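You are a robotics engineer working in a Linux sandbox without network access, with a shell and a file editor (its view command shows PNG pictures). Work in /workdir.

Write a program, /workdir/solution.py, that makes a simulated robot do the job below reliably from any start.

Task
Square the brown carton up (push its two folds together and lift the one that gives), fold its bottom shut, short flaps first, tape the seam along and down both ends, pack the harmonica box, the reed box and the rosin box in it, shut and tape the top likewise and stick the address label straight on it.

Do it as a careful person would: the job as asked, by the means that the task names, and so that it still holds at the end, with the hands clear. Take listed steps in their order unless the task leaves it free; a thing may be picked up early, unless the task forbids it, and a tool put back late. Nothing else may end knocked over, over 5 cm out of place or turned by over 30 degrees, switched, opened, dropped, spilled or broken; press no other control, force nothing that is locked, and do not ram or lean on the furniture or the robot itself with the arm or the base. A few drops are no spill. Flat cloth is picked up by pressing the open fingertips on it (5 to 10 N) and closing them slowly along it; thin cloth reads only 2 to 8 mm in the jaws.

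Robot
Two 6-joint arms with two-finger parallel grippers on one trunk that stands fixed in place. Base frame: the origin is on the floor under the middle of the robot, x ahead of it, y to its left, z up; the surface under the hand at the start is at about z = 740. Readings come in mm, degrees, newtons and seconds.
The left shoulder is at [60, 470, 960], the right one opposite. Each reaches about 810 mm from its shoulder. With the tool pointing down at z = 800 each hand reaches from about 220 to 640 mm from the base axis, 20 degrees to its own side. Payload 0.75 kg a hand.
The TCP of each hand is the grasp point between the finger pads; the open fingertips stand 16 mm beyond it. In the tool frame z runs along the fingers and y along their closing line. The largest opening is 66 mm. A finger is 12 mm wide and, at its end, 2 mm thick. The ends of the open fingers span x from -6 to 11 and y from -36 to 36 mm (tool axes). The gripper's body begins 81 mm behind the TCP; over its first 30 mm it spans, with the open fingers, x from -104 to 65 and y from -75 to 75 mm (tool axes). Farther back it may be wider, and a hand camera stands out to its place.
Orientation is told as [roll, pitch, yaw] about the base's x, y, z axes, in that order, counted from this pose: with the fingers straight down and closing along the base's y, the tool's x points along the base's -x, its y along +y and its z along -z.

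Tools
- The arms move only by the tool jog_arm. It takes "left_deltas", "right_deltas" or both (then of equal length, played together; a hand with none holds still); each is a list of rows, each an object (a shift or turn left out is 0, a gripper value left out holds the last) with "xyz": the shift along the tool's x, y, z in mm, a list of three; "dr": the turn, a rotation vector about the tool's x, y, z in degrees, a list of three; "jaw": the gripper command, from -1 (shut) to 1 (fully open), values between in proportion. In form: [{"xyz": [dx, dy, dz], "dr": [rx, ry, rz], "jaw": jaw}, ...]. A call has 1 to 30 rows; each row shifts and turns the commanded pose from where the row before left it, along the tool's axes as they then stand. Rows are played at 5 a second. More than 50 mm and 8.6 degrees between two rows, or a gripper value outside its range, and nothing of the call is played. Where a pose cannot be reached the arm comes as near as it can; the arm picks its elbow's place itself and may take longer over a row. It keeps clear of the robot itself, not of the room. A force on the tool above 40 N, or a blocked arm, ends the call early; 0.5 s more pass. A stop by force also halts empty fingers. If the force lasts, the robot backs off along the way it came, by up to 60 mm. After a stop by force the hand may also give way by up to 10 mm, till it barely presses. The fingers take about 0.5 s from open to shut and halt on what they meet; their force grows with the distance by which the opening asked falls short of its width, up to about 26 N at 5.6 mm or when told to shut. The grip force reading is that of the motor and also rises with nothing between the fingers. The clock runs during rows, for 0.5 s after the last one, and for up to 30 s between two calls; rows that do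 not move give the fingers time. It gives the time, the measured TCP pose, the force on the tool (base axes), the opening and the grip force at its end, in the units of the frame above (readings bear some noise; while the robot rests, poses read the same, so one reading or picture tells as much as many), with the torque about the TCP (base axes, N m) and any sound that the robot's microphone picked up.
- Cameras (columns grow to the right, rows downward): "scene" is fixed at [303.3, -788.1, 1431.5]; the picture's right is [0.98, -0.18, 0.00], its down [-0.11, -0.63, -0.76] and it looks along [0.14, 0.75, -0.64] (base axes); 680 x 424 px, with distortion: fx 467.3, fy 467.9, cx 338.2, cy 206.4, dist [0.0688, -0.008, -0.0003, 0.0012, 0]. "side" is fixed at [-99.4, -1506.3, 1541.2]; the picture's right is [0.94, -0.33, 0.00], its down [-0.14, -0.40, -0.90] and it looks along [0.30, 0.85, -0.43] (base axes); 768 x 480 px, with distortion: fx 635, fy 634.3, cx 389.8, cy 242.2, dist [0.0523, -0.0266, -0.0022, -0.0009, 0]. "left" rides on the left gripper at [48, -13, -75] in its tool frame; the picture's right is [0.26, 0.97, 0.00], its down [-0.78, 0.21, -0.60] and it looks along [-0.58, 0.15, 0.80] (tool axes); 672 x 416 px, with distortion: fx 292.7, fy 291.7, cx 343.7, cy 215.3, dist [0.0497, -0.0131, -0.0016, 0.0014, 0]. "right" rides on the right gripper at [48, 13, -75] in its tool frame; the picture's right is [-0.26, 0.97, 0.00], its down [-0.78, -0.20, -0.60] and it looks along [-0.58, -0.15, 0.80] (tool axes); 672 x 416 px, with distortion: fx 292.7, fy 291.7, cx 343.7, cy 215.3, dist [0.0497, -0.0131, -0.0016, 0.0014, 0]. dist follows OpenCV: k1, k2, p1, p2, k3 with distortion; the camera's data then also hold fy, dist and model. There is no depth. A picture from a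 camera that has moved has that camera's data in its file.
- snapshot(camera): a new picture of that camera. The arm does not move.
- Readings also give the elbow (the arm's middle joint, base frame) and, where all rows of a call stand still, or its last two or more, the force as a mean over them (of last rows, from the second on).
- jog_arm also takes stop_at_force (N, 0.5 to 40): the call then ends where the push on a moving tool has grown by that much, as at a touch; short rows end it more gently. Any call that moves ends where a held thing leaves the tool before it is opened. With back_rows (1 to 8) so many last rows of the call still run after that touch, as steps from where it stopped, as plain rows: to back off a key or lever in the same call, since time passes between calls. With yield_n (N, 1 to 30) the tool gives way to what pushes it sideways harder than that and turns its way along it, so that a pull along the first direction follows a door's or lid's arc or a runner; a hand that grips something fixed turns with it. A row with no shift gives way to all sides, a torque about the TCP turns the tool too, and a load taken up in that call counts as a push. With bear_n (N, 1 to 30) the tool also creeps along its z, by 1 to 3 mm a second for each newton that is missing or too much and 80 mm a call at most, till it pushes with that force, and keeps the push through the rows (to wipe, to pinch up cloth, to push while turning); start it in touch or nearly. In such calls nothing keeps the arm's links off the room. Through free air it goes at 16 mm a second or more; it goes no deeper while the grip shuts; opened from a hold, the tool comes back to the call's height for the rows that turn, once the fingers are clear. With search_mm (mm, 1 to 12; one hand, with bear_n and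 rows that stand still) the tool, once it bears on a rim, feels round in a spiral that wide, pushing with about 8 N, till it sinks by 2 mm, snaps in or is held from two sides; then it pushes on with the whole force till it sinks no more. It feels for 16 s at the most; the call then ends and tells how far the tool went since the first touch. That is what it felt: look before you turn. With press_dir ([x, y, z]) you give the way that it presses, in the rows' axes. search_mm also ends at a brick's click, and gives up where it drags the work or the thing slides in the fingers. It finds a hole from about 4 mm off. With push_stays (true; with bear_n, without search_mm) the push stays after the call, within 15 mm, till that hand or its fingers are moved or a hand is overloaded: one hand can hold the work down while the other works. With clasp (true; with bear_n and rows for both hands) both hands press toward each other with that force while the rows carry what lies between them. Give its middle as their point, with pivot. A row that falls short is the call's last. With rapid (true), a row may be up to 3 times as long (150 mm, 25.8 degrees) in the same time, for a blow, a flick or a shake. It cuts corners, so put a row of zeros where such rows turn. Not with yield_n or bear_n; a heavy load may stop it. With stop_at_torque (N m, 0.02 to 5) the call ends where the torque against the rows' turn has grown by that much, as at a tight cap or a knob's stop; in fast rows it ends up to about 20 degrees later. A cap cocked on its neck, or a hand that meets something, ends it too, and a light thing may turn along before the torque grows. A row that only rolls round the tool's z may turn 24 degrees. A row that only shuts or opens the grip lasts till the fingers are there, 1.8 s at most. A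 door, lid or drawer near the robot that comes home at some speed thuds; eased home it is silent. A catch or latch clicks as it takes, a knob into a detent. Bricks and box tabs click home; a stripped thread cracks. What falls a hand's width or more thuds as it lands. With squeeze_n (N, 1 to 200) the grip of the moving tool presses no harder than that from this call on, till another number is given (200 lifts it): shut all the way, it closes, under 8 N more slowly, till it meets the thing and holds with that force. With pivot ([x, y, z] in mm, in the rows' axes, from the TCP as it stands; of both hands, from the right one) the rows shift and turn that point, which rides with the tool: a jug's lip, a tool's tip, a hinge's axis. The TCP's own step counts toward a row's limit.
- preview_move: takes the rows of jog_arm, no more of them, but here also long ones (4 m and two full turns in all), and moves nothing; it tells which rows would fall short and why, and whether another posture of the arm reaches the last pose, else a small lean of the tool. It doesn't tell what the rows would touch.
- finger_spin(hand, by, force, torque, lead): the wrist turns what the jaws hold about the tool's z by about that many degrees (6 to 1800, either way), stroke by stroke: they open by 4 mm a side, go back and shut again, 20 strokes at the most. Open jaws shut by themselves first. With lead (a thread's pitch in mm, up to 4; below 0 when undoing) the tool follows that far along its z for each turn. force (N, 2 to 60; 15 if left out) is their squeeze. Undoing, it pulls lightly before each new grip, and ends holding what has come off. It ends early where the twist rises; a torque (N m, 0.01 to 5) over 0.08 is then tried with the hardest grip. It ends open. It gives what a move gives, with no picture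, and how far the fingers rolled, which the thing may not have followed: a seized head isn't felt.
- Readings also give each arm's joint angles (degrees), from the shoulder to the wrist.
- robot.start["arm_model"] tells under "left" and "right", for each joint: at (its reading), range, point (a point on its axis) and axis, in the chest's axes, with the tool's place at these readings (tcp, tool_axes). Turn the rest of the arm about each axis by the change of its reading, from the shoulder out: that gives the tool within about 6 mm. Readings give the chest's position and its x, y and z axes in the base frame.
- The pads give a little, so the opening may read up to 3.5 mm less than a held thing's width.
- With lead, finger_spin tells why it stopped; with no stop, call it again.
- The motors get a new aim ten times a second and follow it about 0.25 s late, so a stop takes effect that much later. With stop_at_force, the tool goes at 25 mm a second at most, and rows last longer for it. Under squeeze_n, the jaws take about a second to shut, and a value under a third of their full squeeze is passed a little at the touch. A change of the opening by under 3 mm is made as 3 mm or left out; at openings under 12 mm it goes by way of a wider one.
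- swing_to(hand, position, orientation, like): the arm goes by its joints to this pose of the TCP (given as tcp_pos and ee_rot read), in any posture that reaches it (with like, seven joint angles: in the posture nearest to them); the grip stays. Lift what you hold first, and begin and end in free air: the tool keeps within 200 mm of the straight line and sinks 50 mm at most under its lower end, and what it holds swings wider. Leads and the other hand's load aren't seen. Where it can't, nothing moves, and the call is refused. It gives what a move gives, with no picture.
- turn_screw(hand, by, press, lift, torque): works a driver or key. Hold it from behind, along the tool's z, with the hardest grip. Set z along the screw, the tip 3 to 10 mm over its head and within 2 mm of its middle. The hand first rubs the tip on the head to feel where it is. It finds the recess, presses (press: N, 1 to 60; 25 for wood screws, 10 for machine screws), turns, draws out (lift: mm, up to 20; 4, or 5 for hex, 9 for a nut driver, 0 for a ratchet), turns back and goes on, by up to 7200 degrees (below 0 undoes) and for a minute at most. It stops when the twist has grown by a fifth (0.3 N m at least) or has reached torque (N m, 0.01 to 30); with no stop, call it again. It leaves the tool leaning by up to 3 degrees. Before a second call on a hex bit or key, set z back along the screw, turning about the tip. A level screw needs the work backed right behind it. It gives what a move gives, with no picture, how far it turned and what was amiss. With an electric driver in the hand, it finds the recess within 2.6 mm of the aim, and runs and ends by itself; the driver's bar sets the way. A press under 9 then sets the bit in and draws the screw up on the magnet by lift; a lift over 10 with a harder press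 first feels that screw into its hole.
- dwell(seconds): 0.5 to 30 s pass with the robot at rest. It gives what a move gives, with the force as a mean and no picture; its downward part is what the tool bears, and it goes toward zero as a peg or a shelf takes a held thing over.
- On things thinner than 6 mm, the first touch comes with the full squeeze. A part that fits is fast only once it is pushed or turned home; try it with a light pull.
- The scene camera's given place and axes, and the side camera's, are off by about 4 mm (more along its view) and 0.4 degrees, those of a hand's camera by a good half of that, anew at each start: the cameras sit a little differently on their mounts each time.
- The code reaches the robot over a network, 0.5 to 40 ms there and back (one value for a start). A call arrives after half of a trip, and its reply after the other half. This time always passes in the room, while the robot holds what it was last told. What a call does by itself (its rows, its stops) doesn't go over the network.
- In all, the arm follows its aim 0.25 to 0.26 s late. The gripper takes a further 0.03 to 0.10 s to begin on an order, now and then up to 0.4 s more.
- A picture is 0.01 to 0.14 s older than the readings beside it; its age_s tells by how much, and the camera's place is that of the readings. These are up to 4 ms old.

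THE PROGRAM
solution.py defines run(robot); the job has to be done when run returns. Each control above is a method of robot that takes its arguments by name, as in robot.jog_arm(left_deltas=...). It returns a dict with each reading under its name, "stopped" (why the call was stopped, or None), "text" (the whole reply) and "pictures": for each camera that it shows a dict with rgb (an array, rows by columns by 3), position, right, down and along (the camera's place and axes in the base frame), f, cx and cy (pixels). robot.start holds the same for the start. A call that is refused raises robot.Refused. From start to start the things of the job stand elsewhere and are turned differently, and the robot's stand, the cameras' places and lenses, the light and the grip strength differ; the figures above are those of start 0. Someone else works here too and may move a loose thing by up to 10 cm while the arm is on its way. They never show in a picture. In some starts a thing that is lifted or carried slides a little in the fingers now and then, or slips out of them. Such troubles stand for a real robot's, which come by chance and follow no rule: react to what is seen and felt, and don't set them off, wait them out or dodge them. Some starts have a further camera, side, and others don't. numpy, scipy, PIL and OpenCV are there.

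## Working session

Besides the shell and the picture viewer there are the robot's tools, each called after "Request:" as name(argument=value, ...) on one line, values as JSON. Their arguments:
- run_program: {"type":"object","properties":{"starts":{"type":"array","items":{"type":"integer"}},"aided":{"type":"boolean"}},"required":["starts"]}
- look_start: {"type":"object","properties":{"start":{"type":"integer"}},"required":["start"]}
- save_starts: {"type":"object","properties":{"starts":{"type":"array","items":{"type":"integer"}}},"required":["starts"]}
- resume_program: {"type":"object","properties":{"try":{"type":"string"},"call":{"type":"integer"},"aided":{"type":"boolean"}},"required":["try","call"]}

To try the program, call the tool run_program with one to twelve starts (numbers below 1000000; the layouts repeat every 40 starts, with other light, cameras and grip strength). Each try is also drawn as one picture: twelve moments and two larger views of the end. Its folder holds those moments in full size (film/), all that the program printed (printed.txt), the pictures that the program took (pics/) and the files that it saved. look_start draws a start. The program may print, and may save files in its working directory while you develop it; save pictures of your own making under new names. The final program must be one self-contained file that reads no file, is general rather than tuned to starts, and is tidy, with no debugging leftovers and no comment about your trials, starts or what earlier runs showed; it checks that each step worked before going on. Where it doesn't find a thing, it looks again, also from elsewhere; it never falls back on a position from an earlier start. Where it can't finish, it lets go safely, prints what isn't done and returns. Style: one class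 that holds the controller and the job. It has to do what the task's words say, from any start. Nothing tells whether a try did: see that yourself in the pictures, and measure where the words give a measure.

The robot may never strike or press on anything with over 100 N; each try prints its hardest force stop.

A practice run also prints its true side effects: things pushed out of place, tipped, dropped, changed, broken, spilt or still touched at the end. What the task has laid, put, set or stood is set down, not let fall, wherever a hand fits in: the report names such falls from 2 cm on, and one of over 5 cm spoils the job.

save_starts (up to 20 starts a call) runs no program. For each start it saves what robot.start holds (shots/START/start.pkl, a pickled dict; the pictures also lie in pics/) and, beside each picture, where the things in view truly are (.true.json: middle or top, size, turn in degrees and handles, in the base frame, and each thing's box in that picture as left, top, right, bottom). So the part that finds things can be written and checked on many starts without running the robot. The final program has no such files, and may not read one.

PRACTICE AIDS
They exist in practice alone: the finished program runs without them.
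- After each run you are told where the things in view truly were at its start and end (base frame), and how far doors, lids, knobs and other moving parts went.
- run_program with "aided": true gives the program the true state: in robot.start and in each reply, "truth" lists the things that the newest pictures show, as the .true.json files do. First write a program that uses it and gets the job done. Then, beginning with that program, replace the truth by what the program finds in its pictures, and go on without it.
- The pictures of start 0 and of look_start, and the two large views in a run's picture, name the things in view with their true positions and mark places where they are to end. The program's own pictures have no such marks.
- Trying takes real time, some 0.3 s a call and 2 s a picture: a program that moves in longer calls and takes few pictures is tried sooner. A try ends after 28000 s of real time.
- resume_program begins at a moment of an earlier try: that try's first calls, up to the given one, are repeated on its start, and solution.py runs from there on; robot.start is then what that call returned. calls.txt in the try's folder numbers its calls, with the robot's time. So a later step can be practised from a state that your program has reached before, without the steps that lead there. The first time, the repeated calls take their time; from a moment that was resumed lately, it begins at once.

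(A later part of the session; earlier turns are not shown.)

```bash
cd /workdir; cat work/src/40_plan* work/src/60_fold* work/src/90_job*
```

```text
    # ---- Making room

    def spot(self, wish, reaches, overhang):
        """The carton's place near wish that is on the table, clear of the feeder and within reaches of the two shoulders."""
        rim = rim_of(LENGTH, BREADTH, (20, 75))

        def merit(by):
            balls = carried(shifted(wish, by), rim)
            rooms = (balls[:, 0].min() - max(self.edge - overhang, 205),
                     room_between(balls, self.room["label"] + self.room["clutter"]) - 20,
                     *[reach - np.linalg.norm((wish[0] + by - SHOULDER[hand])[:2]) for hand, reach in zip(HANDS, reaches)])
            return -np.sum(np.minimum(rooms, 0) ** 2) - 0.5 * np.linalg.norm(by)

        return shifted(wish, max((vec(x, y, 0) for x in range(-48, 90, 4) for y in range(-40, 72, 4)), key=merit))

    def taping_place(self):
        return self.spot(level(378, -135, TABLE, -50), (684, 500), 35)

    def packing_place(self):
        return self.spot(level(335, -35, TABLE, -85), (568, 580), 15)

    def squaring_room(self, flat):
        """How well the flat carton can be squared where flat puts it, with the small boxes out of the way; under 0 it can't."""
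        checks = {"ignore": ("carton", "table", *ITEMS), "absent": ITEMS}
        fold = placed(flat, LEFT_FOLD)
        sweep = np.vstack([carried(fold, lattice(np.linspace(-137, 137, 7), np.linspace(-330, 20, 9), (75,), 0)),
                           carried(flat, rim_of(205, 137, (8,)))])
        room = min(room_between(sweep, self.obstacles(*checks["ignore"])), 28 - abs(wrap(yaw_of(flat) + 90)),
                   carried(flat, lattice((-215, 215), (-30,), (0,)))[:, 0].min() - self.edge)
        tube = placed(level(0, -235, BREADTH, -90), (ORIGIN[0], rx(90)))
        for hand, way, options in ((RIGHT, poking, [()]), (LEFT, stopping, [(90,), (-90,)]), (RIGHT, forking, [(90,), (-90,)]),
                                   (LEFT, lambda *hold: [on_tube(tube, *hold)], TUBE_HOLDS)):
            if room >= 0:
                room = min(room, self.best_score(hand, lambda *option: [placed(fold, pose) for pose in way(*option)], options,
                                                 gap=OPENING * (way is forking), **checks))
        return room

    def squaring_place(self):
        """The flat carton's place if it can be squared there, else a near one at which it can, or None."""
        flat = self.things["carton"].frame
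        if self.squaring_room(flat) > 0.5:
            return flat
        places = sorted(itertools.product(range(345, 461, 12), range(-310, -110, 12), (yaw_of(flat), *range(-106, -73, 8))),
                        key=lambda p: math.hypot(p[0] - 390, p[1] + 250, 2 * (p[2] + 90)) + 90 * (p[2] != yaw_of(flat)))
        best = 1.5, None
        for x, y, yaw in places:
            best = max(best, (self.squaring_room(level(x, y, TABLE, yaw)), level(x, y, TABLE, yaw)), key=lambda entry: entry[0])
            if best[0] > 5:
                break
        return best[1]

    def lies_flat(self):
        carton = self.things["carton"]
        return carton.shape is flat_shape or carton.shape is tube_shape and carton.extras[0] < 20

    def gun_room(self, grasp, frame=None):
        tool = placed(frame or self.things["gun"].frame, grasp)
        return self.best_score(RIGHT, lambda: [shifted(tool, 80 * UP), tool], ignore=("gun",), gap=50)

    def moving_grasp(self, *frames):
        """A grasp with which the gun can be taken or laid at all of frames, or None."""
        return next((grasp for least in (3, 0) for grasp in MOVING_GRASPS
                     if all(self.gun_room(grasp, frame) > least for frame in frames)), None)

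    def move_gun_aside(self):
        """Lays the gun where it can be taken for taping and leaves room to square the carton."""
        gun = self.things["gun"]
        for x, y in sorted(itertools.product(range(-30, 121, 30), range(0, -181, -30)), key=lambda by: math.hypot(*by)):
            aside = level(*gun.frame[0] + (x, y, 0), min(yaw_of(gun.frame), 15))
            self.register("gun", moved(gun, aside))
            fits = (room_between(carried(aside, GUN), self.room["clutter"]) > 10 and self.gun_room(TAPING_GRASP) > 5
                    and self.moving_grasp(gun.frame, aside) and (not self.lies_flat() or self.squaring_place()))
            self.register("gun", gun)
            if fits:
                return self.move_gun(aside)
        raise RuntimeError("there is no other place for the gun")

    def zones(self, flat):
        """The parts of the table that the work needs, if the carton is squared where flat puts it."""
        return (blocks(flat, ((-80, 0, 0), (590, 300, 100))) + blocks(self.things["carton"].frame, ((0, 0, 0), (440, 300, 100)))
                + blocks(self.taping_place(), ((0, 0, 0), (340, 260, 100))) + blocks(self.packing_place(), ((-60, 0, 0), (470, 260, 100))))

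    def park(self, name, zones):
        """Sets a small box down on the table at the left, outside zones."""
        known = self.things[name]

        def free(frame):
            box, with_fingers = footprint(known, frame), footprint(known, frame, 22)
            return (box[:, 0].min() > self.edge + 5 and box[:, 1].max() < self.end - 5 and room_between(box, zones) > 10
                    and room_between(with_fingers, self.obstacles("table", name)) > 16)

        spots = sorted(itertools.product(range(260, 580, 10), range(160, 440, 10), (0, 90)),
                       key=lambda p: math.hypot(p[0] - 290, 3 * (p[1] - 280)) + p[2])
        frames = (level(x, y, known.frame[0][2], yaw) for x, y, yaw in spots)
        spot = next(filter(free, frames), None)
        if spot is None:
            raise RuntimeError(f"there is no room for the {name}")
        self.carry(name, [[placed(spot, level(0, 0, up, about)) for up in (60, 0)] for about in (0, 180)])

    def slide_flat(self, goal):
        """Slides the flat carton to goal. If it has to be turned, this is done on the way where there is most room."""
        start = self.things["carton"].frame
        rim, obstacles = rim_of(205, 137, (8,)), self.obstacles("carton", "table", "shelf")
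        spots = rim_of(180, 112, (10,))[:, :3]

        def merit(via):
            turning = between((via, start[1]), (via, goal[1]), 7)
            frames = between(start, turning[0], 4)[1:] + turning + between(turning[-1], goal, 4)
            balls = np.vstack([carried(frame, rim) for frame in frames])
            reach = max(np.linalg.norm((frame[0] + spots @ frame[1].T - SHOULDER[LEFT])[:, :2], axis=1).min() for frame in turning)
            room = min(room_between(balls, obstacles), balls[:, 0].min() - 170, 2 * (615 - reach), 12)
            return room - 0.03 * (2 * np.linalg.norm(via - start[0]) + np.linalg.norm(via - goal[0]))

        if apart(start, goal)[1] > 1:
            via = max((start[0] + (x, y, 0) for x in range(-120, 121, 15) for y in range(-90, 151, 15)), key=merit)
            if np.linalg.norm(via - start[0]) > 10:
                self.drag("carton", (via, start[1]), [10 * UP])
            for turned in between((via, start[1]), (via, goal[1]), math.ceil(apart(start, goal)[1] / 32) + 1)[1:]:
                self.drag("carton", turned, spots[::3], HANDS)
        flat = self.things["carton"].frame
        if self.squaring_room(flat) < 2:
            self.drag("carton", (goal[0], flat[1]), [10 * UP])

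    def dragging(self, hand, start, goal, spot, tilt, roll):
        """A hand's poses for dragging a thing from start to goal by a spot on it. Two hands take opposite spots."""
        tool = lean(heading(start[0] - SHOULDER[hand]), tilt, roll)
        poses = [tip_at(frame[0] + frame[1] @ (spot * (SIDE[hand], SIDE[hand], 1)), tool) for frame in between(start, goal, 4)]
        return [shifted(poses[0], 60 * UP), *poses, shifted(poses[-1], 60 * UP)]

    def drag_alone(self, name, goal, spots):
        """Drags a thing to goal by the first of spots that one of the hands can follow. Tells whether one can."""
        start = self.things[name].frame
        for holds, spot, hand in itertools.product((drag_holds(0, 13), drag_holds(20)), spots, HANDS[::-1]):
            if self.best_score(hand, lambda *hold: self.dragging(hand, start, goal, spot, *hold), holds, ignore=(name,)) > 0:
                self.clear_for(hand)
                self.drag(name, goal, [spot], (hand,), holds)
                return True
        return False

    def drag(self, name, goal, spots, hands=(RIGHT,), holds=drag_holds(0, 13)):
        """Slides a thing to goal with the shut fingertips of one hand or both pressed on it, and looks where it has got to."""
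        known = self.things[name]
        self.grip({hand: 0 for hand in hands})
        ways, _ = self.ready(lambda hand, *option: self.dragging(hand, known.frame, goal, *option), {hand: holds for hand in hands},
                             [(spot,) for spot in spots], ignore=(name,))
        self.confirm(name)
        self.follow(part(ways, 1, 2), step=8)
        pressed = {hand: [pressing(hand, pose, -5 * UP) for pose in ways[hand][1:-1]] for hand in hands}
        self.follow(pressed, step=7, hold=1)
        self.settle({hand: (vec(*ways[hand][-2][0][:2], self.goal(hand)[0][2]), None) for hand in hands}, 3, (1, 1, 0))
        self.show("dragged")
        self.follow(part(ways, -2), step=10)
        self.locate(name, moved(known, goal), known, hands=HANDS if name == "carton" else hands)

    # ---- Folding the flaps

    def fold_short(self, over=150):
        """Folds in both short flaps, so far and for so long that they spring back to level."""
        top = self.things["carton"].frame

        def push(hand, tilt, roll, angle, back=0):
            end = SIDE[hand]
            normal = vec(end * cos(angle), 0, sin(angle))
            point = vec(end * 120, 0, -3.5) + 64 * vec(-end * sin(angle), 0, cos(angle)) + (3.5 + back) * normal
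            tool = lean(90 + 90 * end, np.interp(angle, (0, 50, 95, 150), (tilt, 42, 42, 8)), roll)
            return placed(top, touching(point, tool, -normal))

        def way(*hold):
            return [shifted(push(*hold, 0, 15), 45 * UP), push(*hold, 0, 12), *[push(*hold, a) for a in np.linspace(0, over, 10)],
                    push(*hold, 120, 5), push(*hold, 95, 10), backed(push(*hold, 90, 30), 70)]

        self.grip({hand: 0 for hand in HANDS})
        ways, _ = self.ready(way, {hand: list(itertools.product((42, 30), (0, 180))) for hand in HANDS}, ignore=("carton",))
        self.confirm("carton")
        for flaps in ((0, 90, 0, 90), (0, 90, 0, 0), (0, 0, 0, 90)):
            self.hope_for(extras=flaps)
        self.follow(part(ways, 1, -3), step=8)
        for seconds in (4, 8, 16):
            self.settle({hand: ways[hand][-4] for hand in HANDS})
            self.call("dwell", seconds=seconds)
        self.show("dwelt")
        self.follow(part(ways, -3), step=12)
        self.review()

    def fold_long(self, side, angle=80):
        """Takes a long flap by its left edge and turns it in, pressing the carton on the table meanwhile."""
        top, flaps = self.things["carton"].frame, self.things["carton"].extras.copy()
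        angles = np.linspace(flaps[1 + side], angle, 9)

        def way(*hold):
            steps = [(angles[0], 55), *[(a, 0) for a in angles], (0.75 * angle, 0), (0.5 * angle, 0), (0.5 * angle, 55)]
            return [on_flap(top, side, a, *hold, back) for a, back in steps]

        self.grip({LEFT: 36})
        poses, _ = self.ready_one(LEFT, way, itertools.product((85, 75), (0, 180)), ignore=("carton",))
        self.confirm("carton")
        self.go(LEFT, poses[1], step=8)
        self.grip({LEFT: 0})
        self.check_grip(LEFT, "flap", 3)
        flaps[1 + side] = 38
        self.hope_for(extras=flaps)
        self.show("pinched")
        forces = np.interp(angles, (0, 20, 45, 80), (8, 9, 5, 2.5))
        self.go(LEFT, *[pressing(LEFT, pose, -force * UP, (0, 0, 0)) for pose, force in zip(poses[1:], forces)], step=6, hold=3)
        self.show("folded")
        self.go(LEFT, *poses[-3:-1], step=8)
        self.grip({LEFT: 36})
        self.go(LEFT, poses[-1], step=10)
        self.review()

    def hold_shut(self, force=14):
        """Presses the near long flap down with the right hand, then both with the open left fingers astride the seam."""
        top = self.things["carton"].frame

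        def helper(tilt, roll, angle, back=0):
            normal = vec(0, -cos(angle), sin(angle))
            point = vec(70, 1.75 - BREADTH, 0) + 58 * vec(0, sin(angle), cos(angle)) + (1.75 + back) * normal
            return placed(top, touching(point, lean(90, tilt, roll), -normal))

        def press(tilt, roll, height):
            return placed(top, tip_at((-75, np.interp(height, (5, 52), (-3, 13)), 2 + height), lean(0, tilt, roll)))

        def way(hand, *hold):
            if hand == LEFT:
                return [press(*hold, 95)] * 6 + [press(*hold, height) for height in (52, 25, 0)]
            return [shifted(helper(*hold, 30, 20), 35 * UP), *[helper(*hold, a) for a in (35, 50, 65, 78, 88, 88, 88, 88)]]

        self.grip({LEFT: OPENING, RIGHT: 0})
        ways, holds = self.ready(way, {LEFT: list(itertools.product((35, 45), (0, 180))),
                                       RIGHT: list(itertools.product((25, 40), (0, 180)))}, ignore=("carton",))
        self.confirm("carton")
        for angle in (90, 53):
            self.hope_for(extras=(angle, 90, angle, 90))
        self.follow(part(ways, 1, 6), step=8)
        self.settle({RIGHT: ways[RIGHT][5]})
        self.show("near")
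        self.things["carton"].extras[0] = 88
        top = self.glance("carton")
        poses = way(LEFT, *holds[LEFT])
        self.go(LEFT, *poses[6:], step=8)
        self.go(LEFT, pressing(LEFT, poses[-1], -force * UP), step=6)
        self.show("both")
        self.nudge(RIGHT, 60 * UP)
        self.things["carton"].extras[:] = 90
        return self.glance("carton")

    # ---- The job

    def next_step(self):
        """What is to be done next as the things were last seen: its name, a method and its arguments. None when all is done."""
        carton = self.things["carton"]
        if self.lies_flat():
            flat = self.squaring_place()
            if flat is None or self.gun_room(TAPING_GRASP) < 1:
                return "move the gun aside", self.move_gun_aside
            zones = self.zones(flat)
            for name in ITEMS:
                if room_between(footprint(self.things[name], self.things[name].frame), zones) < 0:
                    return f"put the {name} aside", self.park, name, zones
            if flat is not carton.frame:
                return "slide the flat carton clear", self.slide_flat, flat
        if self.lies_flat() or carton.shape is tube_shape and carton.extras[0] < 80:
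            return "square the carton", self.square_up
        if carton.shape is tube_shape:
            return "stand the carton up", self.stand_up
        end = "top" if carton.shape is upright_shape else "bottom"
        if f"tape the {end}" not in self.done:
            return self.closing_step(end)
        if end == "bottom":
            return "turn the carton over", self.turn_over
        for hand in HANDS:
            if self.holds[hand] == "label":
                return "lay the label on", self.stick_label, hand
        if "lay the label on" not in self.done:
            return "take the label", self.take_label
        if "press the label down" not in self.done:
            return "press the label down", self.press_label
        if any(apart(self.things["gun"].frame, self.home) > (20, 12)):
            return "put the gun back", self.move_gun, self.home
        return None

    def closing_step(self, end):
        """The next step with the carton standing and this end of it up."""
        carton = self.things["carton"]
        near, right, far, left = carton.extras
        place = self.packing_place() if end == "top" and min(near, far) < 22 else self.taping_place()
        if any(apart(carton.frame, place) > (35, 9)) and min(near, far) < 75:
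            return f"move the carton for work on its {end}", self.tow, place
        for name in ITEMS:
            if end == "top" and f"pack the {name}" not in self.done:
                return f"pack the {name}", self.pack, name
        if min(right, left) < 75:
            return f"fold the short {end} flaps", self.fold_short
        for name, side, angle in (("far", 1, far), ("near", -1, near)):
            if angle < 22:
                return f"fold the {name} {end} flap", self.fold_long, side
        if self.gun_room(TAPING_GRASP) < 0.5:
            return "move the gun aside", self.move_gun_aside
        return f"tape the {end}", self.tape

    def work(self):
        """Takes step after step. After one has failed it lets go, looks afresh and goes on from what it sees."""
        tried, step = [], ("look the table over", self.survey)
        while step:
            name, method, *arguments = step
            if tried.count(name) == (12 if method == self.recover else 4):
                raise RuntimeError(f"it didn't manage to {name}")
            tried.append(name)
            self.stage(name)
            try:
                method(*arguments)
                self.done.add(name)
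                step = self.next_step()
            except RuntimeError as trouble:
                print(f"Couldn't {name}: {trouble}.")
                self.note("TROUBLE", trouble)
                step = ("recover", self.recover) if self.home else step

    def recover(self):
        """Lets go, and looks for the carton and for the thing that was being handled."""
        self.let_go()
        self.review()
        name, carton = self.handled, self.things["carton"]
        if name == "gun":
            self.locate(name, hands=(RIGHT,))
        elif name and not (carton.shape is upright_shape and max(carton.extras) < 20 and self.is_packed(name)):
            self.locate(name, *[small_box(name, self.things[name].frame, height) for height in ITEMS[name][::-1]], hands=(LEFT,))
        self.handled = None

    def let_go(self):
        """Takes the hands off the work, and puts back the gun or the box that they hold."""
        for hand in HANDS[::-1]:
            name, pose = self.holds[hand], self.pose(hand)
            if name and name != "label":
                self.grip({hand: 0})
                if self.gap(hand) < 12:
                    under = placed(pose, seen_from(self.grasp[hand], ORIGIN))
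                    self.register(name, moved(self.things[name], level(*under[0][:2], self.things[name].frame[0][2], yaw_of(under))))
                    self.unload(hand)
            if not self.holds[hand] and self.gap(hand) < 56:
                self.grip({hand: self.gap(hand) + 10}, squeeze_n=200)
            for away in (shifted(backed(pose, 40), 30 * UP), shifted(pose, 40 * UP), backed(pose, 30)):
                if self.chain({hand: [away]}, self.aimed, 8, 5):
                    self.go(hand, away, step=8)
                    break
        for hand in HANDS:
            if self.holds[hand] not in (None, "label"):
                self.put_back(hand)

    def finish(self):
        """Does the job and takes the hands away. Where it can't finish, it lets go and tells what isn't done."""
        try:
            self.work()
        except RuntimeError as trouble:
            print(f"Giving up, as {trouble}. Not done: {', '.join(step for step in JOB if step not in self.done)}.")
            with contextlib.suppress(RuntimeError):
                self.let_go()
        for hand in HANDS:
            with contextlib.suppress(RuntimeError):
                self.travel(hand, REST)


def run(robot):
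    Packer(robot).finish()
```

```bash
cd /workdir; cat work/tx.py; cat work/dev.py; cat work/src/55_clasp*
```

```text
from dev import *
class TX(Dev):
    def probe(s,top,tag):
        heard=list(s.heard); known=s.things['gun']; P=s.pose(RIGHT); nominal=placed(P,seen_from(s.g,ORIGIN))
        held=thing(gun_shape,'blue',nominal,(),(5,3,5,2,6,10)); s.truth={}
        s.fit([held],[s.snap(c) for c in s.skew if c!=LEFT]); d=seen_from(nominal,held.frame); f=seen_from(top,held.frame); t=s.truth.get('blue tape gun',{})
        r=f[0]+f[1]@ROLLER; pitch=np.degrees(np.arctan2(-f[1][2,0],f[1][0,0])); ax=f[1][:,2]
        log('%-22s'%tag,'roller',r.round(),'p%.0f'%pitch,'flat x%.1f z%.1f'%tuple(np.degrees(ax[[0,2]])),'give',turn_between(np.eye(3),d[1]),'slid',(placed(d,(s.g[0],np.eye(3)))[0]-s.g[0]).round(),'g%.1f'%s.gap(RIGHT),'e',(s.miss(RIGHT)@top[1]).round(),'T',t.get('tilt'),heard,'a%.1f'%held.agreement); s.heard=[]
    def rolling(s,top,x,z,pitch,along=0,down=0):
        axes=ry(pitch)@rx(90); pose=placed(placed(top,(vec(x,0,z)-axes@ROLLER,axes)),s.g)
        return pressing(RIGHT,pose,top[1]@vec(along,0,-down),(ROLLER-s.g[0])@s.g[1])
    def begin(s):
        top=s.hold_shut(); s.take_gun(TAPING_GRASP)
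        score,path=s.rate(RIGHT,[p for st in taping(top,s.grasp[RIGHT]) for p in st],('carton',)); s.travel(RIGHT,path[0])
        s.g=between(s.grasp[RIGHT],s.in_hand(RIGHT,(5,1,5,1,6,1)),6)[4]; s.top=s.glance('carton'); return s.top
    def steps(s,top,L,step=6):
        for w in L:
            s.go(RIGHT,s.rolling(top,*w),step=step); s.probe(top,str(w).replace(' ',''))
    def swap(s,top):
        s.go(LEFT,shifted(s.pose(LEFT),15*UP),placed(top,tip_at((-130,30,60),lean(-10,45,0))),step=10); return s.steady(top)
import sys,os,pickle,time,traceback,glob
sys.path.insert(0,'/workdir/work')
os.system('cat %s/*.py > job_copy.py'%os.environ.get('SRC','/workdir/work/src')); sys.path.insert(0,os.getcwd())
from job_copy import *
import job_copy
np.set_printoptions(suppress=True,linewidth=200,precision=1)
LOG=open('log.txt','w')
def log(*a): print(*a,file=LOG,flush=True)
def fr(p): return '(%.0f,%.0f,%.0f)'%(*p[0][:2],yaw_of(p)) if p else 'NONE'
TN={'gun':'blue tape gun','label':'address label','carton':'brown carton','label on top':'address label'}
def true_frame(T,name,like):
    """true frame and extras of a thing, given the truth and the thing as believed"""
    t=T.get(TN.get(name,name))
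    if not t: return None
    c=vec(*t['centre']); near=lambda yaw,per:yaw_of(like.frame)+wrap(yaw-yaw_of(like.frame),per); z=like.frame[0][2]
    if name=='gun': return level(*c[:2],z,t['yaw']),()
    if name.startswith('label'): return level(*c[:2],z,near(t['yaw']+90,180)),()
    if name in ITEMS: return level(*c[:2],z,near(t['yaw'],180)),like.extras
    now=lambda k:T.get(k,{}).get('now',np.nan)
    if like.shape is flat_shape: return level(*(c+rz(t['yaw'])@vec(85,0,0))[:2],z,t['yaw']),()
    if like.shape is tube_shape: return level(*(c+rz(t['yaw'])@vec(85,0,0))[:2],z,t['yaw']),(np.nanmax([now('left wall'),now('right wall'),-1]),)
    yaw=near(t['yaw'],180); ax=rz(yaw); s=1 if (like.frame[0]-c)@ax[:,1]>0 else -1
    end='top' if like.shape is upright_shape else 'bottom'
    ab=('front','back')[::s]; lw=T.get('left wall') or T.get('left %s flap'%end); rw=T.get('right wall') or T.get('right %s flap'%end)
    lr=('left','right')
    if lw and (vec(*lw['centre'])-c)@ax[:,0]>0 or rw and (vec(*rw['centre'])-c)@ax[:,0]<0: lr=lr[::-1]
    return level(*(c+s*86.7*ax[:,1])[:2],z,yaw),tuple(now('%s %s flap'%(k,end)) for k in (ab[0],lr[1],ab[1],lr[0]))
class Dev(Packer):
    fix=True   # replace bad perception by the truth
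    stop_at=None; quiet=False
    def __init__(s,robot,state=None):
        s.n=0; s.truth={}; s.k=0; s.ncase=0
        if state:
            super().__init__(FakeRobot(1)); s.robot=robot
            if not state.startswith('/'):
                r,n=state.split('/'); state=glob.glob(f'/workdir/runs/{r}*/{n}.pkl')[0]
            s.__dict__.update(pickle.load(open(state,'rb'))); s.resumed=True
        else: super().__init__(robot); s.resumed=False
    def survey(s):
        if s.resumed: return
        t0=time.time(); super().survey(); log('SURVEY t=%.0f'%s.last['clock'],'edge',s.edge,s.end,'off',s.offset['left'],s.offset['right'],'real %.0f'%(time.time()-t0))
        for n,t in s.things.items(): s.compare('survey',n,t)
    def compare(s,tag,name,t):
        tf=true_frame(s.truth,name,t)
        if not tf: log('   ',tag,name,fr(t.frame),t.extras,'a%.2f'%t.agreement,'no truth'); return False
        e=vec(*(t.frame[0]-tf[0][0])[:2],wrap(yaw_of(t.frame)-yaw_of(tf[0]))); ee=t.extras-vec(*tf[1]); tr=s.truth[TN.get(name,name)]
        bad=np.abs(e).max()>7 or len(ee) and np.nanmax(np.abs(np.append(ee,0)))>9
        log('   ',tag,name,t.shape.__name__[:6] if name=='carton' else '',fr(tf[0]),vec(*tf[1]) if name=='carton' else '','err',e,ee.round() if name=='carton' else '','a%.2f'%t.agreement,'tilt',tr['tilt'],'BAD' if bad else '')
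        if bad and s.fix: t.frame=tf[0]; t.extras=np.where(np.isnan(vec(*tf[1])),t.extras,vec(*tf[1]))
        return bad
    def save(s,name):
        d={k:v for k,v in s.__dict__.items() if k not in('robot','debug')}; d['last']={k:v for k,v in s.last.items() if k not in('pictures','truth')}
        pickle.dump(d,open(name+'.pkl','wb'))
    def stage(s,name):
        s.k+=1; s.save('s%d'%s.k); log('== s%d #%d t=%.0f %s %s'%(s.k,s.n,s.last['clock'],time.strftime('%H:%M'),name))
        if s.stop_at and s.stop_at in name: raise SystemExit
    def call(s,name,**k):
        s.n+=1; r=super().call(name,**k)
        if r.get('stopped'): log('  STOP #%d'%s.n,r['stopped'][:160])
        for ln in r.get('text','').splitlines():
            if 'heard' in ln.lower() and ('snap' in ln or 'rip' not in ln): log('  SOUND #%d'%s.n,ln[:200])
        if name=='snapshot': s.truth.update({t['name'].replace('brown carton ',''):t for t in r.get('truth',[])})
        return r
    def snap(s,camera):
        v=super().snap(camera); v.n=s.n; v.sum=int(v.rgb.sum()); return v
    def identify(s,guesses,views,*a,**k):
        s.ncase+=1
        case=dict(guesses=[{**vars(g),'shape':g.shape.__name__} for g in guesses],views=s.dump_views(views),cal=s.cal(),truth=s.truth,name=s.seeking)
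        pickle.dump(case,open('case%03d.pkl'%s.ncase,'wb'))
        r=super().identify(guesses,views,*a,**k); tag='case%d/%d'%(s.ncase,len(views))
        if r is None:
            log('   ',tag,s.seeking,'NOT FOUND')
            if s.fix:
                g=guesses[0]; r=thing(g.shape,g.colour,g.frame,g.extras); s.compare('guess',s.seeking,r)
        else: s.compare(tag,s.seeking,r)
        return r
    def locate(s,name,*a,**k): s.seeking=name; s.truth={}; return super().locate(name,*a,**k)
    def glance(s,name,*a,**k): s.seeking=name; s.truth={}; return super().glance(name,*a,**k)
    def in_hand(s,hand,spread):
        s.truth={}; s.ncase+=1; name=s.holds[hand]; snaps=[]; snap=s.snap
        s.snap=lambda c:(snaps.append(snap(c)),snaps[-1])[1]
        try: g=super().in_hand(hand,spread)
        finally:
            del s.snap; t=s.truth.get(TN[name],{}); nominal=placed(s.pose(hand),seen_from(s.grasp[hand],ORIGIN))
            pickle.dump(dict(guesses=[dict(shape=s.things[name].shape.__name__,colour=s.things[name].colour,frame=nominal,extras=())],views=s.dump_views(snaps),cal=s.cal(),truth=s.truth,name=name,pose=s.pose(hand),spread=spread),open('case%03d.pkl'%s.ncase,'wb'))
        f=placed(s.pose(hand),seen_from(g,ORIGIN)); d=seen_from(nominal,f)
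        log('    case%d in_hand'%s.ncase,name,'shift',d[0],'turn',turn_between(np.eye(3),d[1]),'fit',f[0],'tilt %.1f'%np.degrees(np.arccos(f[1][2,2])),'pitch %.1f'%np.degrees(np.arcsin(-f[1][2,0])),'truth',{k:v for k,v in t.items() if k in('centre','yaw','tilt')})
        return g
    def dump_views(s,views): return [{k:v for k,v in vars(v).items() if k in('camera','told','distortion','focal','centre','read','n','sum')} for v in views]
    def cal(s): return {k:getattr(s,k) for k in('offset','shift','skew','grey')}
    def note(s,*a): log('  ',*a)
    def say(s,tag='',hs=HANDS):
        log(tag,'#%d'%s.n,*['%s p%s e%s F%s g%.1f'%(h[0].upper(),s.pose(h)[0].round().astype(int),s.miss(h).round().astype(int),np.round(s.last[h+'_force']).astype(int),s.gap(h)) for h in hs])
    def show(s,tag='',cams=('scene',),hs=HANDS):
        s.truth={}
        for c in cams: s.call('snapshot',camera=c if c in s.skew else 'scene')
        s.say(tag,hs); T=s.truth; c=T.get('brown carton',{})
        log('     carton',c.get('centre'),c.get('yaw'),c.get('tilt'),' '.join('%s=%d'%(''.join(w[0] for w in k.split()),t['now']) for k,t in sorted(T.items()) if 'now' in t and t['now'] and k!='back wall'),
            *[(k[:5],t['centre'],t['yaw'],t['tilt']) for k,t in T.items() if k.endswith(s.holds[LEFT] or '#') or k.endswith(s.holds[RIGHT] or '#')])
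    def roller(s,top,grasp):
        p,R=s.pose(RIGHT); r=p+R@((ROLLER-grasp[0])@grasp[1]); log('     roller',(r-top[0])@top[1],'heard',len(s.heard),set(s.heard))
    def go_on(s):
        try: s.finish(); log('FINISHED t=%.0f'%s.last['clock'],'not done:',[j for j in JOB if j not in s.done])
        except SystemExit: log('STOPPED')
        except Exception: log('FAILED',traceback.format_exc()[-900:])
        s.show('end',('scene','side'))
class FakeRobot:
    Refused=KeyError
    def __init__(s,i=1): s.start=pickle.load(open(f'/workdir/shots/{i}/start.pkl','rb'))
def why(b,hand,poses,ignore=('carton',),other=None,gap=None,absent=()):
    out=[]
    if not all(inverse(hand,p) for p in poses): return 'unreach %s'%[(i,round(np.linalg.norm(p[0]-HAND*p[1][:,2]-SHOULDER[hand]))) for i,p in enumerate(poses) if not inverse(hand,p)]
    for first in inverse(hand,poses[0]):
        f=b.chain({hand:poses[1:]},{hand:first},60,15)
        if not f: out.append('jump'); continue
        P=np.array(f[0][hand]); names=list(b.room)
        cl={n:min(b.clearance(hand,q,[m for m in names if m!=n],None,False,gap) for q in P) for n in names if n not in ignore}
        cl['self']=min(b.clearance(hand,q,names,None,False,gap) for q in P)-.01
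        if other is not None: cl['other']=min(b.clearance(hand,q,names,other,False,gap) for q in P)
        n=min(cl,key=cl.get)
        out.append('q4 %d..%d q5 %d..%d q6 %d..%d q3>%d q2<%d %s %d first %d'%(P[:,3].min(),P[:,3].max(),P[:,4].min(),P[:,4].max(),P[:,5].min(),P[:,5].max(),P[:,2].min(),P[:,1].max(),n,cl[n],b.clearance(hand,first,absent,other,True,gap)))
    return out
def _ready(s,way,options,common=((),),**k):
    try: return Packer.ready(s,way,options,common,**k)
    except RuntimeError:
        for hand in options:
            kk={'ignore':(),'other':s.other_arm(hand) if len(options)==1 else None,**k}
            for o in sorted([(*c,*o) for c in common for o in options[hand]],key=lambda o:-s.rate(hand,way(hand,*o),**kk)[0])[:3]: s.note('WHY',hand,o,why(s,hand,way(hand,*o),**kk))
        raise
Dev.ready=_ready
class Dry(Dev):
    def call(s,name,**k):
        for h in HANDS:
            rows=k.get(h+'_deltas') or [{}]
            if 'jaw' in rows[-1]: s.last[h+'_finger_gap']=(rows[-1]['jaw']+1)*33
            q=s.aimed[h]-s.offset[h]; p,R=forward(h,q); s.last[h+'_joint angles']=np.insert(q,2,0); s.last[h+'_tcp_pos']=p
            s.last[h+'_ee_rot']=Rotation.from_matrix(R@DOWN.T).as_euler('xyz',degrees=True)
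        s.last['clock']+=k.get('seconds',.5)+.2*max(len(k.get(h+'_deltas',[])) for h in HANDS); s.n+=1
        s.heard+=['rip']
        return {'stopped':None}
    def swing(s,hand,target): s.aimed[hand]=target; return Packer.swing(s,hand,target)
    def note(s,*a):
        s.notes.append(' '.join(str(x) for x in a))
        if a[0]=='TROUBLE': raise Exception(a[1])
    def stage(s,name): s.notes.append('== '+name); s.at=name
    def show(s,*a,**k): pass
    def roller(s,*a): pass
    def snap(s,c): return SimpleNamespace(camera='scene',told=(vec(0,0,2000),DOWN),distortion=[0]*5,focal=vec(1,1),centre=vec(1,1),likeness={c:np.ones((4,4),np.float32) for c in HUES},balanced=np.ones((4,4,3),np.float32))
    def survey(s): pass
    def check_grip(s,*a): pass
    def check_hold(s,*a): pass
    def brownness(s,view,balls): return np.full(len(balls),.7 if len(s.notes)%1==0 and s.flip() else .4)
    def flip(s): s.fl=not getattr(s,'fl',False); return s.fl
    def in_hand(s,hand,spread): return s.grasp[hand]
    def is_packed(s,name):
        top=s.things['carton'].frame; s.clear_for(LEFT); s.look(LEFT, top[0] - 75 * UP, itertools.product((yaw_of(top), yaw_of(top) + 180), (0, 8), (350, 400))); s.room.pop(name,None); return True
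    def touch_table(s,*a): pass
    def identify(s,guesses,views,*a,**k): return guesses[0]
def resumed(robot,cls=Dev,runs='05*'):
    """the Dev whose saved state matches this moment"""
    st=robot.start
    for f in sorted(glob.glob(f'/workdir/runs/{runs}/log.txt'))[::-1]:
        for k,t in re.findall(r'== (s\d+) #\d+ t=(\d+)',open(f).read()):
            if abs(float(t)-st['clock'])<40:
                p=os.path.dirname(f)+'/'+k+'.pkl'; l=pickle.load(open(p,'rb'))['last']
                if max(np.abs(vec(*l[h+'_joint angles'])-st[h+'_joint angles']).max() for h in HANDS)<.35 and max(abs(l[h+'_finger_gap']-st[h+'_finger_gap']) for h in HANDS)<1 and abs(l['clock']-st['clock'])<25:
                    log('resuming',p); b=cls(robot,p); b.fix=False; return b
    raise Exception('no state')

    # ---- Moving the whole carton

    def tow(self, place):
        """Slides the open carton to place, holding it by a long flap."""
        carton = self.things["carton"]
        track = between(carton.frame, level(*place[0][:2], carton.frame[0][2], yaw_of(place)), 4)

        def way(side, *hold):
            steps = [(track[0], 45), *[(top, 0) for top in track], (track[-1], 45)]
            return [on_flap(top, side, carton.extras[1 + side], *hold, back) for top, back in steps]

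        tilts = (85, 75, 62) if carton.extras[3] > 75 else (50, 40, 25)
        self.grip({LEFT: 36})
        poses, _ = self.ready_one(LEFT, way, itertools.product((-1, 1), tilts, (0, 180)), ignore=("carton",))
        self.confirm("carton")
        self.go(LEFT, poses[1], step=8)
        self.grip({LEFT: 0})
        self.check_grip(LEFT, "flap", 3)
        self.hope_for(frame=track[-1])
        self.go(LEFT, *poses[2:-1], step=8, angle=3, hold=1)
        self.settle({LEFT: poses[-2]}, axes=(1, 1, 0))
        self.show("towed")
        self.go(LEFT, poses[-2], hold=1)
        self.grip({LEFT: 36})
        self.go(LEFT, poses[-1], step=10)
        self.review()

    def turn_over(self):
        """Lifts the taped carton between the finger pads, rolls it over and sets it down at the packing place."""
        place = self.packing_place()
        top = self.things["carton"].frame
        goal = level(max(place[0][0] + 15, self.edge + BREADTH + 5), -90, top[0][2], yaw_of(place))
        if any(apart(top, goal) > (50, 14)):
            self.drag("carton", goal, [vec(95, y, 1) for y in (45, -45)], HANDS)
        top = self.things["carton"].frame
        swing = turn_between(top[1], place[1])[2]
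        first, last = top[0] - 72 * UP, place[0] + 72 * UP
        aloft = vec(*(first + last)[:2] / 2, TABLE + 240)
        steps = [(first + 15 * UP, 0, 25), (first, 0, 4), (first, 0, 0), (first + 90 * UP, 0, 0),
                 *[(aloft, over, 0) for over in np.linspace(0, 180, 9)], *[(last + up * UP, 180, 0) for up in (100, 15, -2)],
                 (last, 180, 6), (last + 15 * UP, 180, 25)]

        def clasp(hand, box, tilt, off):
            inward = vec(-SIDE[hand], 0, 0)
            pose = touching(-(LENGTH + off) * inward, lean(90 + 90 * SIDE[hand], tilt, 180), inward)
            return pressing(hand, placed(box, pose), (0 if off else 12) * box[1] @ inward)

        def way(hand, sense, skew):
            return [clasp(hand, (middle, top[1] @ rz(swing * over / 180) @ rx(sense * over + skew)), 90 - 12 * cos(over), off) for middle, over, off in steps]

        self.grip({hand: OPENING for hand in HANDS})
        ways, _ = self.ready(way, {hand: [(0,), (18,), (-18,)] for hand in HANDS}, [(1,), (-1,)], ignore=("carton",))
        self.confirm("carton")
        self.follow(part(ways, 1, 3), step=6)
        self.hope_for(upright_shape, shifted(place, UPRIGHT * UP), (0,) * 4)
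        self.show("clasp")
        self.follow(part(ways, 3, -2), step=9, angle=4)
        self.show("carried")
        self.follow(part(ways, -2), step=6)
        self.review()
```

```bash
cd /workdir; cat work/dry.py; cat work/dryall; cat work/plotl.py; cat work/src/30_see.py
```

```text
import sys,os; os.makedirs('/tmp/dry%d'%os.getpid(),exist_ok=True); os.chdir('/tmp/dry%d'%os.getpid()); sys.path.insert(0,'/workdir/work')
from dev import *
L=pickle.load(open('/workdir/work/layouts.pkl','rb'))
def setup(i,cls=Dry):
    b=cls(FakeRobot(i)); b.notes=[]; l=L[i]; f='/workdir/work/surv_%d.pkl'%i
    if os.path.exists(f):
        d=pickle.load(open(f,'rb')); l={**l,**d['frames']}; b.edge=d['edge']; b.room['clutter']=d['room']['clutter']
    else:
        b.edge=min(l['edge'],295)-3; b.room['clutter']=block((b.edge+440+200,-280,880),(400,480,280))
    b.end=max(l['left'],385); b.home=l['gun']
    b.register('carton',thing(flat_shape,'brown',level(*l['carton'][0][:2],TABLE,yaw_of(l['carton']))))
    b.register('gun',thing(gun_shape,'blue',l['gun'])); b.register('label',thing(label_shape,'white',l['label']))
    for n in ITEMS: b.register(n,small_box(n,l[n],ITEMS[n][2]))
    for h in HANDS: b.aimed[h]=REST.copy()
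    b.call('x')
    return b
if __name__=='__main__':
  for i in eval(sys.argv[1]):
    t0=time.time(); b=setup(i)
    try: b.work(); r='OK'
    except Exception as e: r='FAIL at %s: %s'%(b.at,e)+('' if type(e) is Exception else traceback.format_exc()[-600:])
    sc=[int(n.split('score ')[1].split('.')[0]) for n in b.notes if 'score ' in n]
    print(i,r,'t=%.0f calls %d cpu %.0f'%(b.last['clock'],b.n,time.time()-t0),'min score',min(sc or [0]),flush=True)
    if len(sys.argv)>2: print('\n'.join(b.notes))
    elif r!='OK': print('\n'.join('     '+n[:230] for n in b.notes[-7:] if 'WHY' in n))
#!/bin/bash
cd /workdir/work; export OMP_NUM_THREADS=1 OPENBLAS_NUM_THREADS=1
(python3 dry.py "list(${1:-range(40)})[::2]" > /tmp/d1.txt 2>&1 & python3 dry.py "list(${1:-range(40)})[1::2]" > /tmp/d2.txt 2>&1; wait)
cat /tmp/d1.txt /tmp/d2.txt | grep " OK " | awk '{printf "%s(%s) ",$1,$NF}'; echo; cat /tmp/d1.txt /tmp/d2.txt | grep -v "^Couldn\| OK \|^$" | cut -c1-220
import sys; sys.path.insert(0,'/workdir/work')
from dry import *
def plot(b,title,extra=()):
    im=np.full((560,380,3),255,np.uint8)
    P=lambda p:(int((p[0]-100)/2.0),int((520-p[1])/2.3))
    for n,bs in b.room.items():
        if n in('table','wall'): continue
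        for m,a,h in bs:
            c=[P(m+a@(sx*h[0],sy*h[1],0)) for sx,sy in((1,1),(1,-1),(-1,-1),(-1,1))]
            cv2.polylines(im,[np.array(c)],True,{'carton':(0,90,160),'gun':(255,0,0),'label':(0,0,0),'reed box':(0,200,200),'harmonica box':(0,0,255),'rosin box':(0,160,0)}.get(n,(170,170,170)),1)
    for m,a,h in extra:
        c=[P(m+a@(sx*h[0],sy*h[1],0)) for sx,sy in((1,1),(1,-1),(-1,-1),(-1,1))]; cv2.polylines(im,[np.array(c)],True,(255,0,255),1)
    cv2.line(im,P((b.edge,-700)),P((b.edge,b.end)),(0,0,0),1); cv2.putText(im,title,(5,15),0,.5,(0,0,0))
    return im
if __name__=='__main__':
    ims=[]
    for i in eval(sys.argv[1]):
        b=setup(i); ims.append(plot(b,str(i),blocks(b.taping_place(),((0,0,0),(247,177,1)))))
        print(i,'edge',b.edge,*[(n[:4],fr(t.frame)) for n,t in b.things.items()])
    while len(ims)%4: ims.append(ims[0]*0)
    cv2.imwrite('/workdir/work/c1.png',np.vstack([np.hstack(ims[k:k+4]) for k in range(0,len(ims),4)]))

    # ---- Finding things

    def snap(self, camera):
        """Takes a picture. Its colours are divided by the table's, and what the dark arms hide is marked."""
        picture = self.call("snapshot", camera=camera)["pictures"][camera]
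        view = SimpleNamespace(camera=camera, told=camera_pose(picture), distortion=picture.get("dist", [0] * 5),
                               focal=vec(picture["f"], picture.get("fy", picture["f"])), centre=vec(picture["cx"], picture["cy"]),
                               read=self.joints(camera) - self.offset[camera] if camera in HANDS else None,
                               rgb=picture["rgb"])
        if camera in self.grey:
            self.balance(view)
        return view

    def balance(self, view):
        view.balanced, view.likeness = cv2.GaussianBlur(view.rgb / self.grey[view.camera], (0, 0), 0.6), {}
        dark = (view.balanced.max(axis=2) < 0.5) & (np.ptp(view.balanced, axis=2) < 0.1)
        thick = cv2.morphologyEx(dark.astype(np.uint8), cv2.MORPH_OPEN, np.ones((7, 7)))
        view.hidden = cv2.dilate(thick, np.ones((5, 5))).astype(np.float32)

    def learn_grey(self, views):
        """Takes the colour of the table as each camera sees it."""
        for camera in {view.camera for view in views}:
            colours = np.vstack([self.from_above(view, view.rgb, TABLE)[20:70].reshape(-1, 3) for view in views if view.camera == camera])
            colours = colours[colours.min(axis=1) > 60].astype(np.float32)
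            least_brown = colours[np.argsort(colours[:, 0] / colours[:, 2])]
            self.grey[camera] = np.median(least_brown[len(colours) // 10:len(colours) // 2], axis=0)
        for view in views:
            self.balance(view)

    def eye(self, view, arm=None, skew=None):
        """Where the camera truly was."""
        camera = view.camera
        skew = self.skew[camera] if skew is None else skew
        pose = placed(view.told, (skew[:3], turn(skew[3:])))
        if camera not in HANDS:
            return pose
        offset, shift = (self.offset[camera], self.shift[camera]) if arm is None else (arm[:6], arm[6:])
        return placed(shifted(forward(camera, view.read + offset), shift), seen_from(forward(camera, view.read), pose))

    def from_above(self, view, image, height, beyond=0):
        """An image of a view, laid out on the level GRID at a height."""
        points = np.column_stack([GRID.reshape(-1, 2), np.full(GRID.size // 2, height)])
        return sample(image, project(view, self.eye(view), points).reshape(GRID.shape), beyond)

    def search(self, sought, views, within=2000, turns=range(0, 360, 6)):
        """Sets a thing that stands level to the place and turn at which it best shows its colour, and its surroundings don't."""
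        solids = sought.shape(*sought.extras)
        lines = np.array([pair for solid in solids for pair in itertools.combinations(0.9 * solid + 0.1 * solid.mean(axis=0), 2)])
        lengths = np.linalg.norm(lines[:, 1] - lines[:, 0], axis=1)
        lines = lines[self.random.choice(len(lines), 100, p=lengths / lengths.sum())]
        corners = np.vstack(solids)
        ring = np.array([corners[np.argmax(corners @ (way + UP / 100))] + 20 * way for way in (rz(a)[0] for a in range(5, 366, 15))])
        along = np.cumsum([0, *np.linalg.norm(np.diff(ring, axis=0), axis=1)])
        around = np.column_stack([np.interp(np.linspace(0, along[-1], 40), along, values) for values in ring.T])
        points = np.vstack([lines[:, 0] + self.random.random((100, 1)) * (lines[:, 1] - lines[:, 0]), around])
        weights = [1 / len(lines)] * len(lines) + [-0.5 / len(around)] * len(around)
        heights = np.round(points[:, 2] / 15) * 15 + sought.frame[0][2]
        maps = {}
        for height in set(heights):
            sight = [1 - self.from_above(view, view.hidden, height, 1) for view in views]
            shown = [np.clip(1.6 * self.from_above(view, likeness(view, sought.colour), height) - 0.3, 0, 1) for view in views]
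            maps[height] = np.sum(np.multiply(sight, shown), axis=0) / (np.sum(sight, axis=0) + 0.3)
        allowed = np.linalg.norm(GRID - sought.frame[0][:2], axis=2) < within
        best = 0, sought.frame
        for axes in (rz(angle) @ sought.frame[1] for angle in turns):
            score = allowed * sum(weight * cv2.warpAffine(maps[height], vec((1, 0, -y), (0, 1, -x)), GRID.shape[1::-1])
                                  for weight, height, (x, y, _) in zip(weights, heights, points @ axes.T / CELL))
            if score.max() > best[0]:
                best = score.max(), (vec(*GRID.reshape(-1, 2)[score.argmax()], sought.frame[0][2]), axes)
        sought.frame = best[1]
        return best[0]

    def fit(self, things, views, reaches=(14, 10, 7, 4, 3, 3), calibrate=False):
        """Moves things, and if asked the cameras and arms, till the things' outlines lie on the pictures' edges."""
        hands, cameras = (HANDS, sorted(self.grey)) if calibrate else ((), ())
        spreads = [each.spread for each in things] + [ARM_SPREAD for _ in hands] + [SKEW_SPREAD[int(c in HANDS)] for c in cameras]
        splits = np.cumsum([len(s) for s in spreads])[:-1]
        spread = np.concatenate(spreads)
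        values = np.concatenate([0 * each.spread for each in things] + [np.append(self.offset[h], self.shift[h]) for h in hands]
                                + [self.skew[c] for c in cameras])
        changes = np.diag(spread)[spread > 0]

        def state(values):
            parts = iter(np.split(values, splits))
            poses = [(placed(each.frame, (v[:3], turn(v[3:6]))), each.extras + v[6:]) for each, v in zip(things, parts)]
            return poses, dict(zip(hands, parts)), dict(zip(cameras, parts))

        def scene(values):
            poses, arms, skews = state(values)
            return ([[frame[0] + solid @ frame[1].T for solid in each.shape(*extras)] for each, (frame, extras) in zip(things, poses)],
                    [self.eye(view, arms.get(view.camera), skews.get(view.camera)) for view in views])

        def misses(values):
            solids, eyes = scene(values)
            corners = [np.vstack(shape) for shape in solids]
            return np.concatenate([[]] + [((project(views[v], eyes[v], corners[t][i] + share * (corners[t][j] - corners[t][i]))
                                            - pixels) * outward).sum(axis=1) for t, v, i, j, share, pixels, outward in matches])

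        for reach in reaches:
            solids, eyes = scene(values)
            matches, counts = [], np.zeros((len(things), 2))
            for (t, each), (v, view) in itertools.product(enumerate(things), enumerate(views)):
                i, j, share = outline(solids[t], eyes[v], 8 / view.focal[0])
                if not len(i):
                    continue
                corners = np.vstack(solids[t])
                pixels, ahead = (project(view, eyes[v], corners[i] + s * (corners[j] - corners[i])) for s in (share, share + 0.01))
                outward = (ahead - pixels)[:, ::-1] * (1, -1) / (np.linalg.norm(ahead - pixels, axis=1, keepdims=True) + 1e-9)
                away, found, in_sight = edges(view, each.colour, pixels, outward, reach)
                counts[t] += np.sum(found & in_sight & (np.abs(away) < 1.5)), np.sum(in_sight)
                matches.append((t, v, *[a[found] for a in (i, j, share, pixels + away[:, None] * outward, outward)]))
            errors = misses(values)
            slopes = np.column_stack([(misses(values + 1e-3 * change) - errors) * 1e3 for change in changes])
            step = np.zeros(len(changes))
            for soft in (0.3 + reach / 8) * vec(4, 2, 1, 1, 1, 1):
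                weighted = slopes.T / (1 + ((errors + slopes @ step) / soft) ** 2)
                step = -np.linalg.solve(weighted @ slopes + np.eye(len(step)), weighted @ errors + values[spread > 0] / spread[spread > 0])
            values = values + step @ changes
        poses, arms, skews = state(values)
        self.debug = matches, misses(values), scene(values)
        for each, pose, (agreeing, in_sight) in zip(things, poses, counts):
            (each.frame, each.extras), each.agreement = pose, agreeing / (in_sight + 5)
        for hand, arm in arms.items():
            self.aimed[hand] = self.aimed[hand] + arm[:6] - self.offset[hand]
            self.offset[hand], self.shift[hand] = arm[:6], arm[6:]
        self.skew.update(skews)
```

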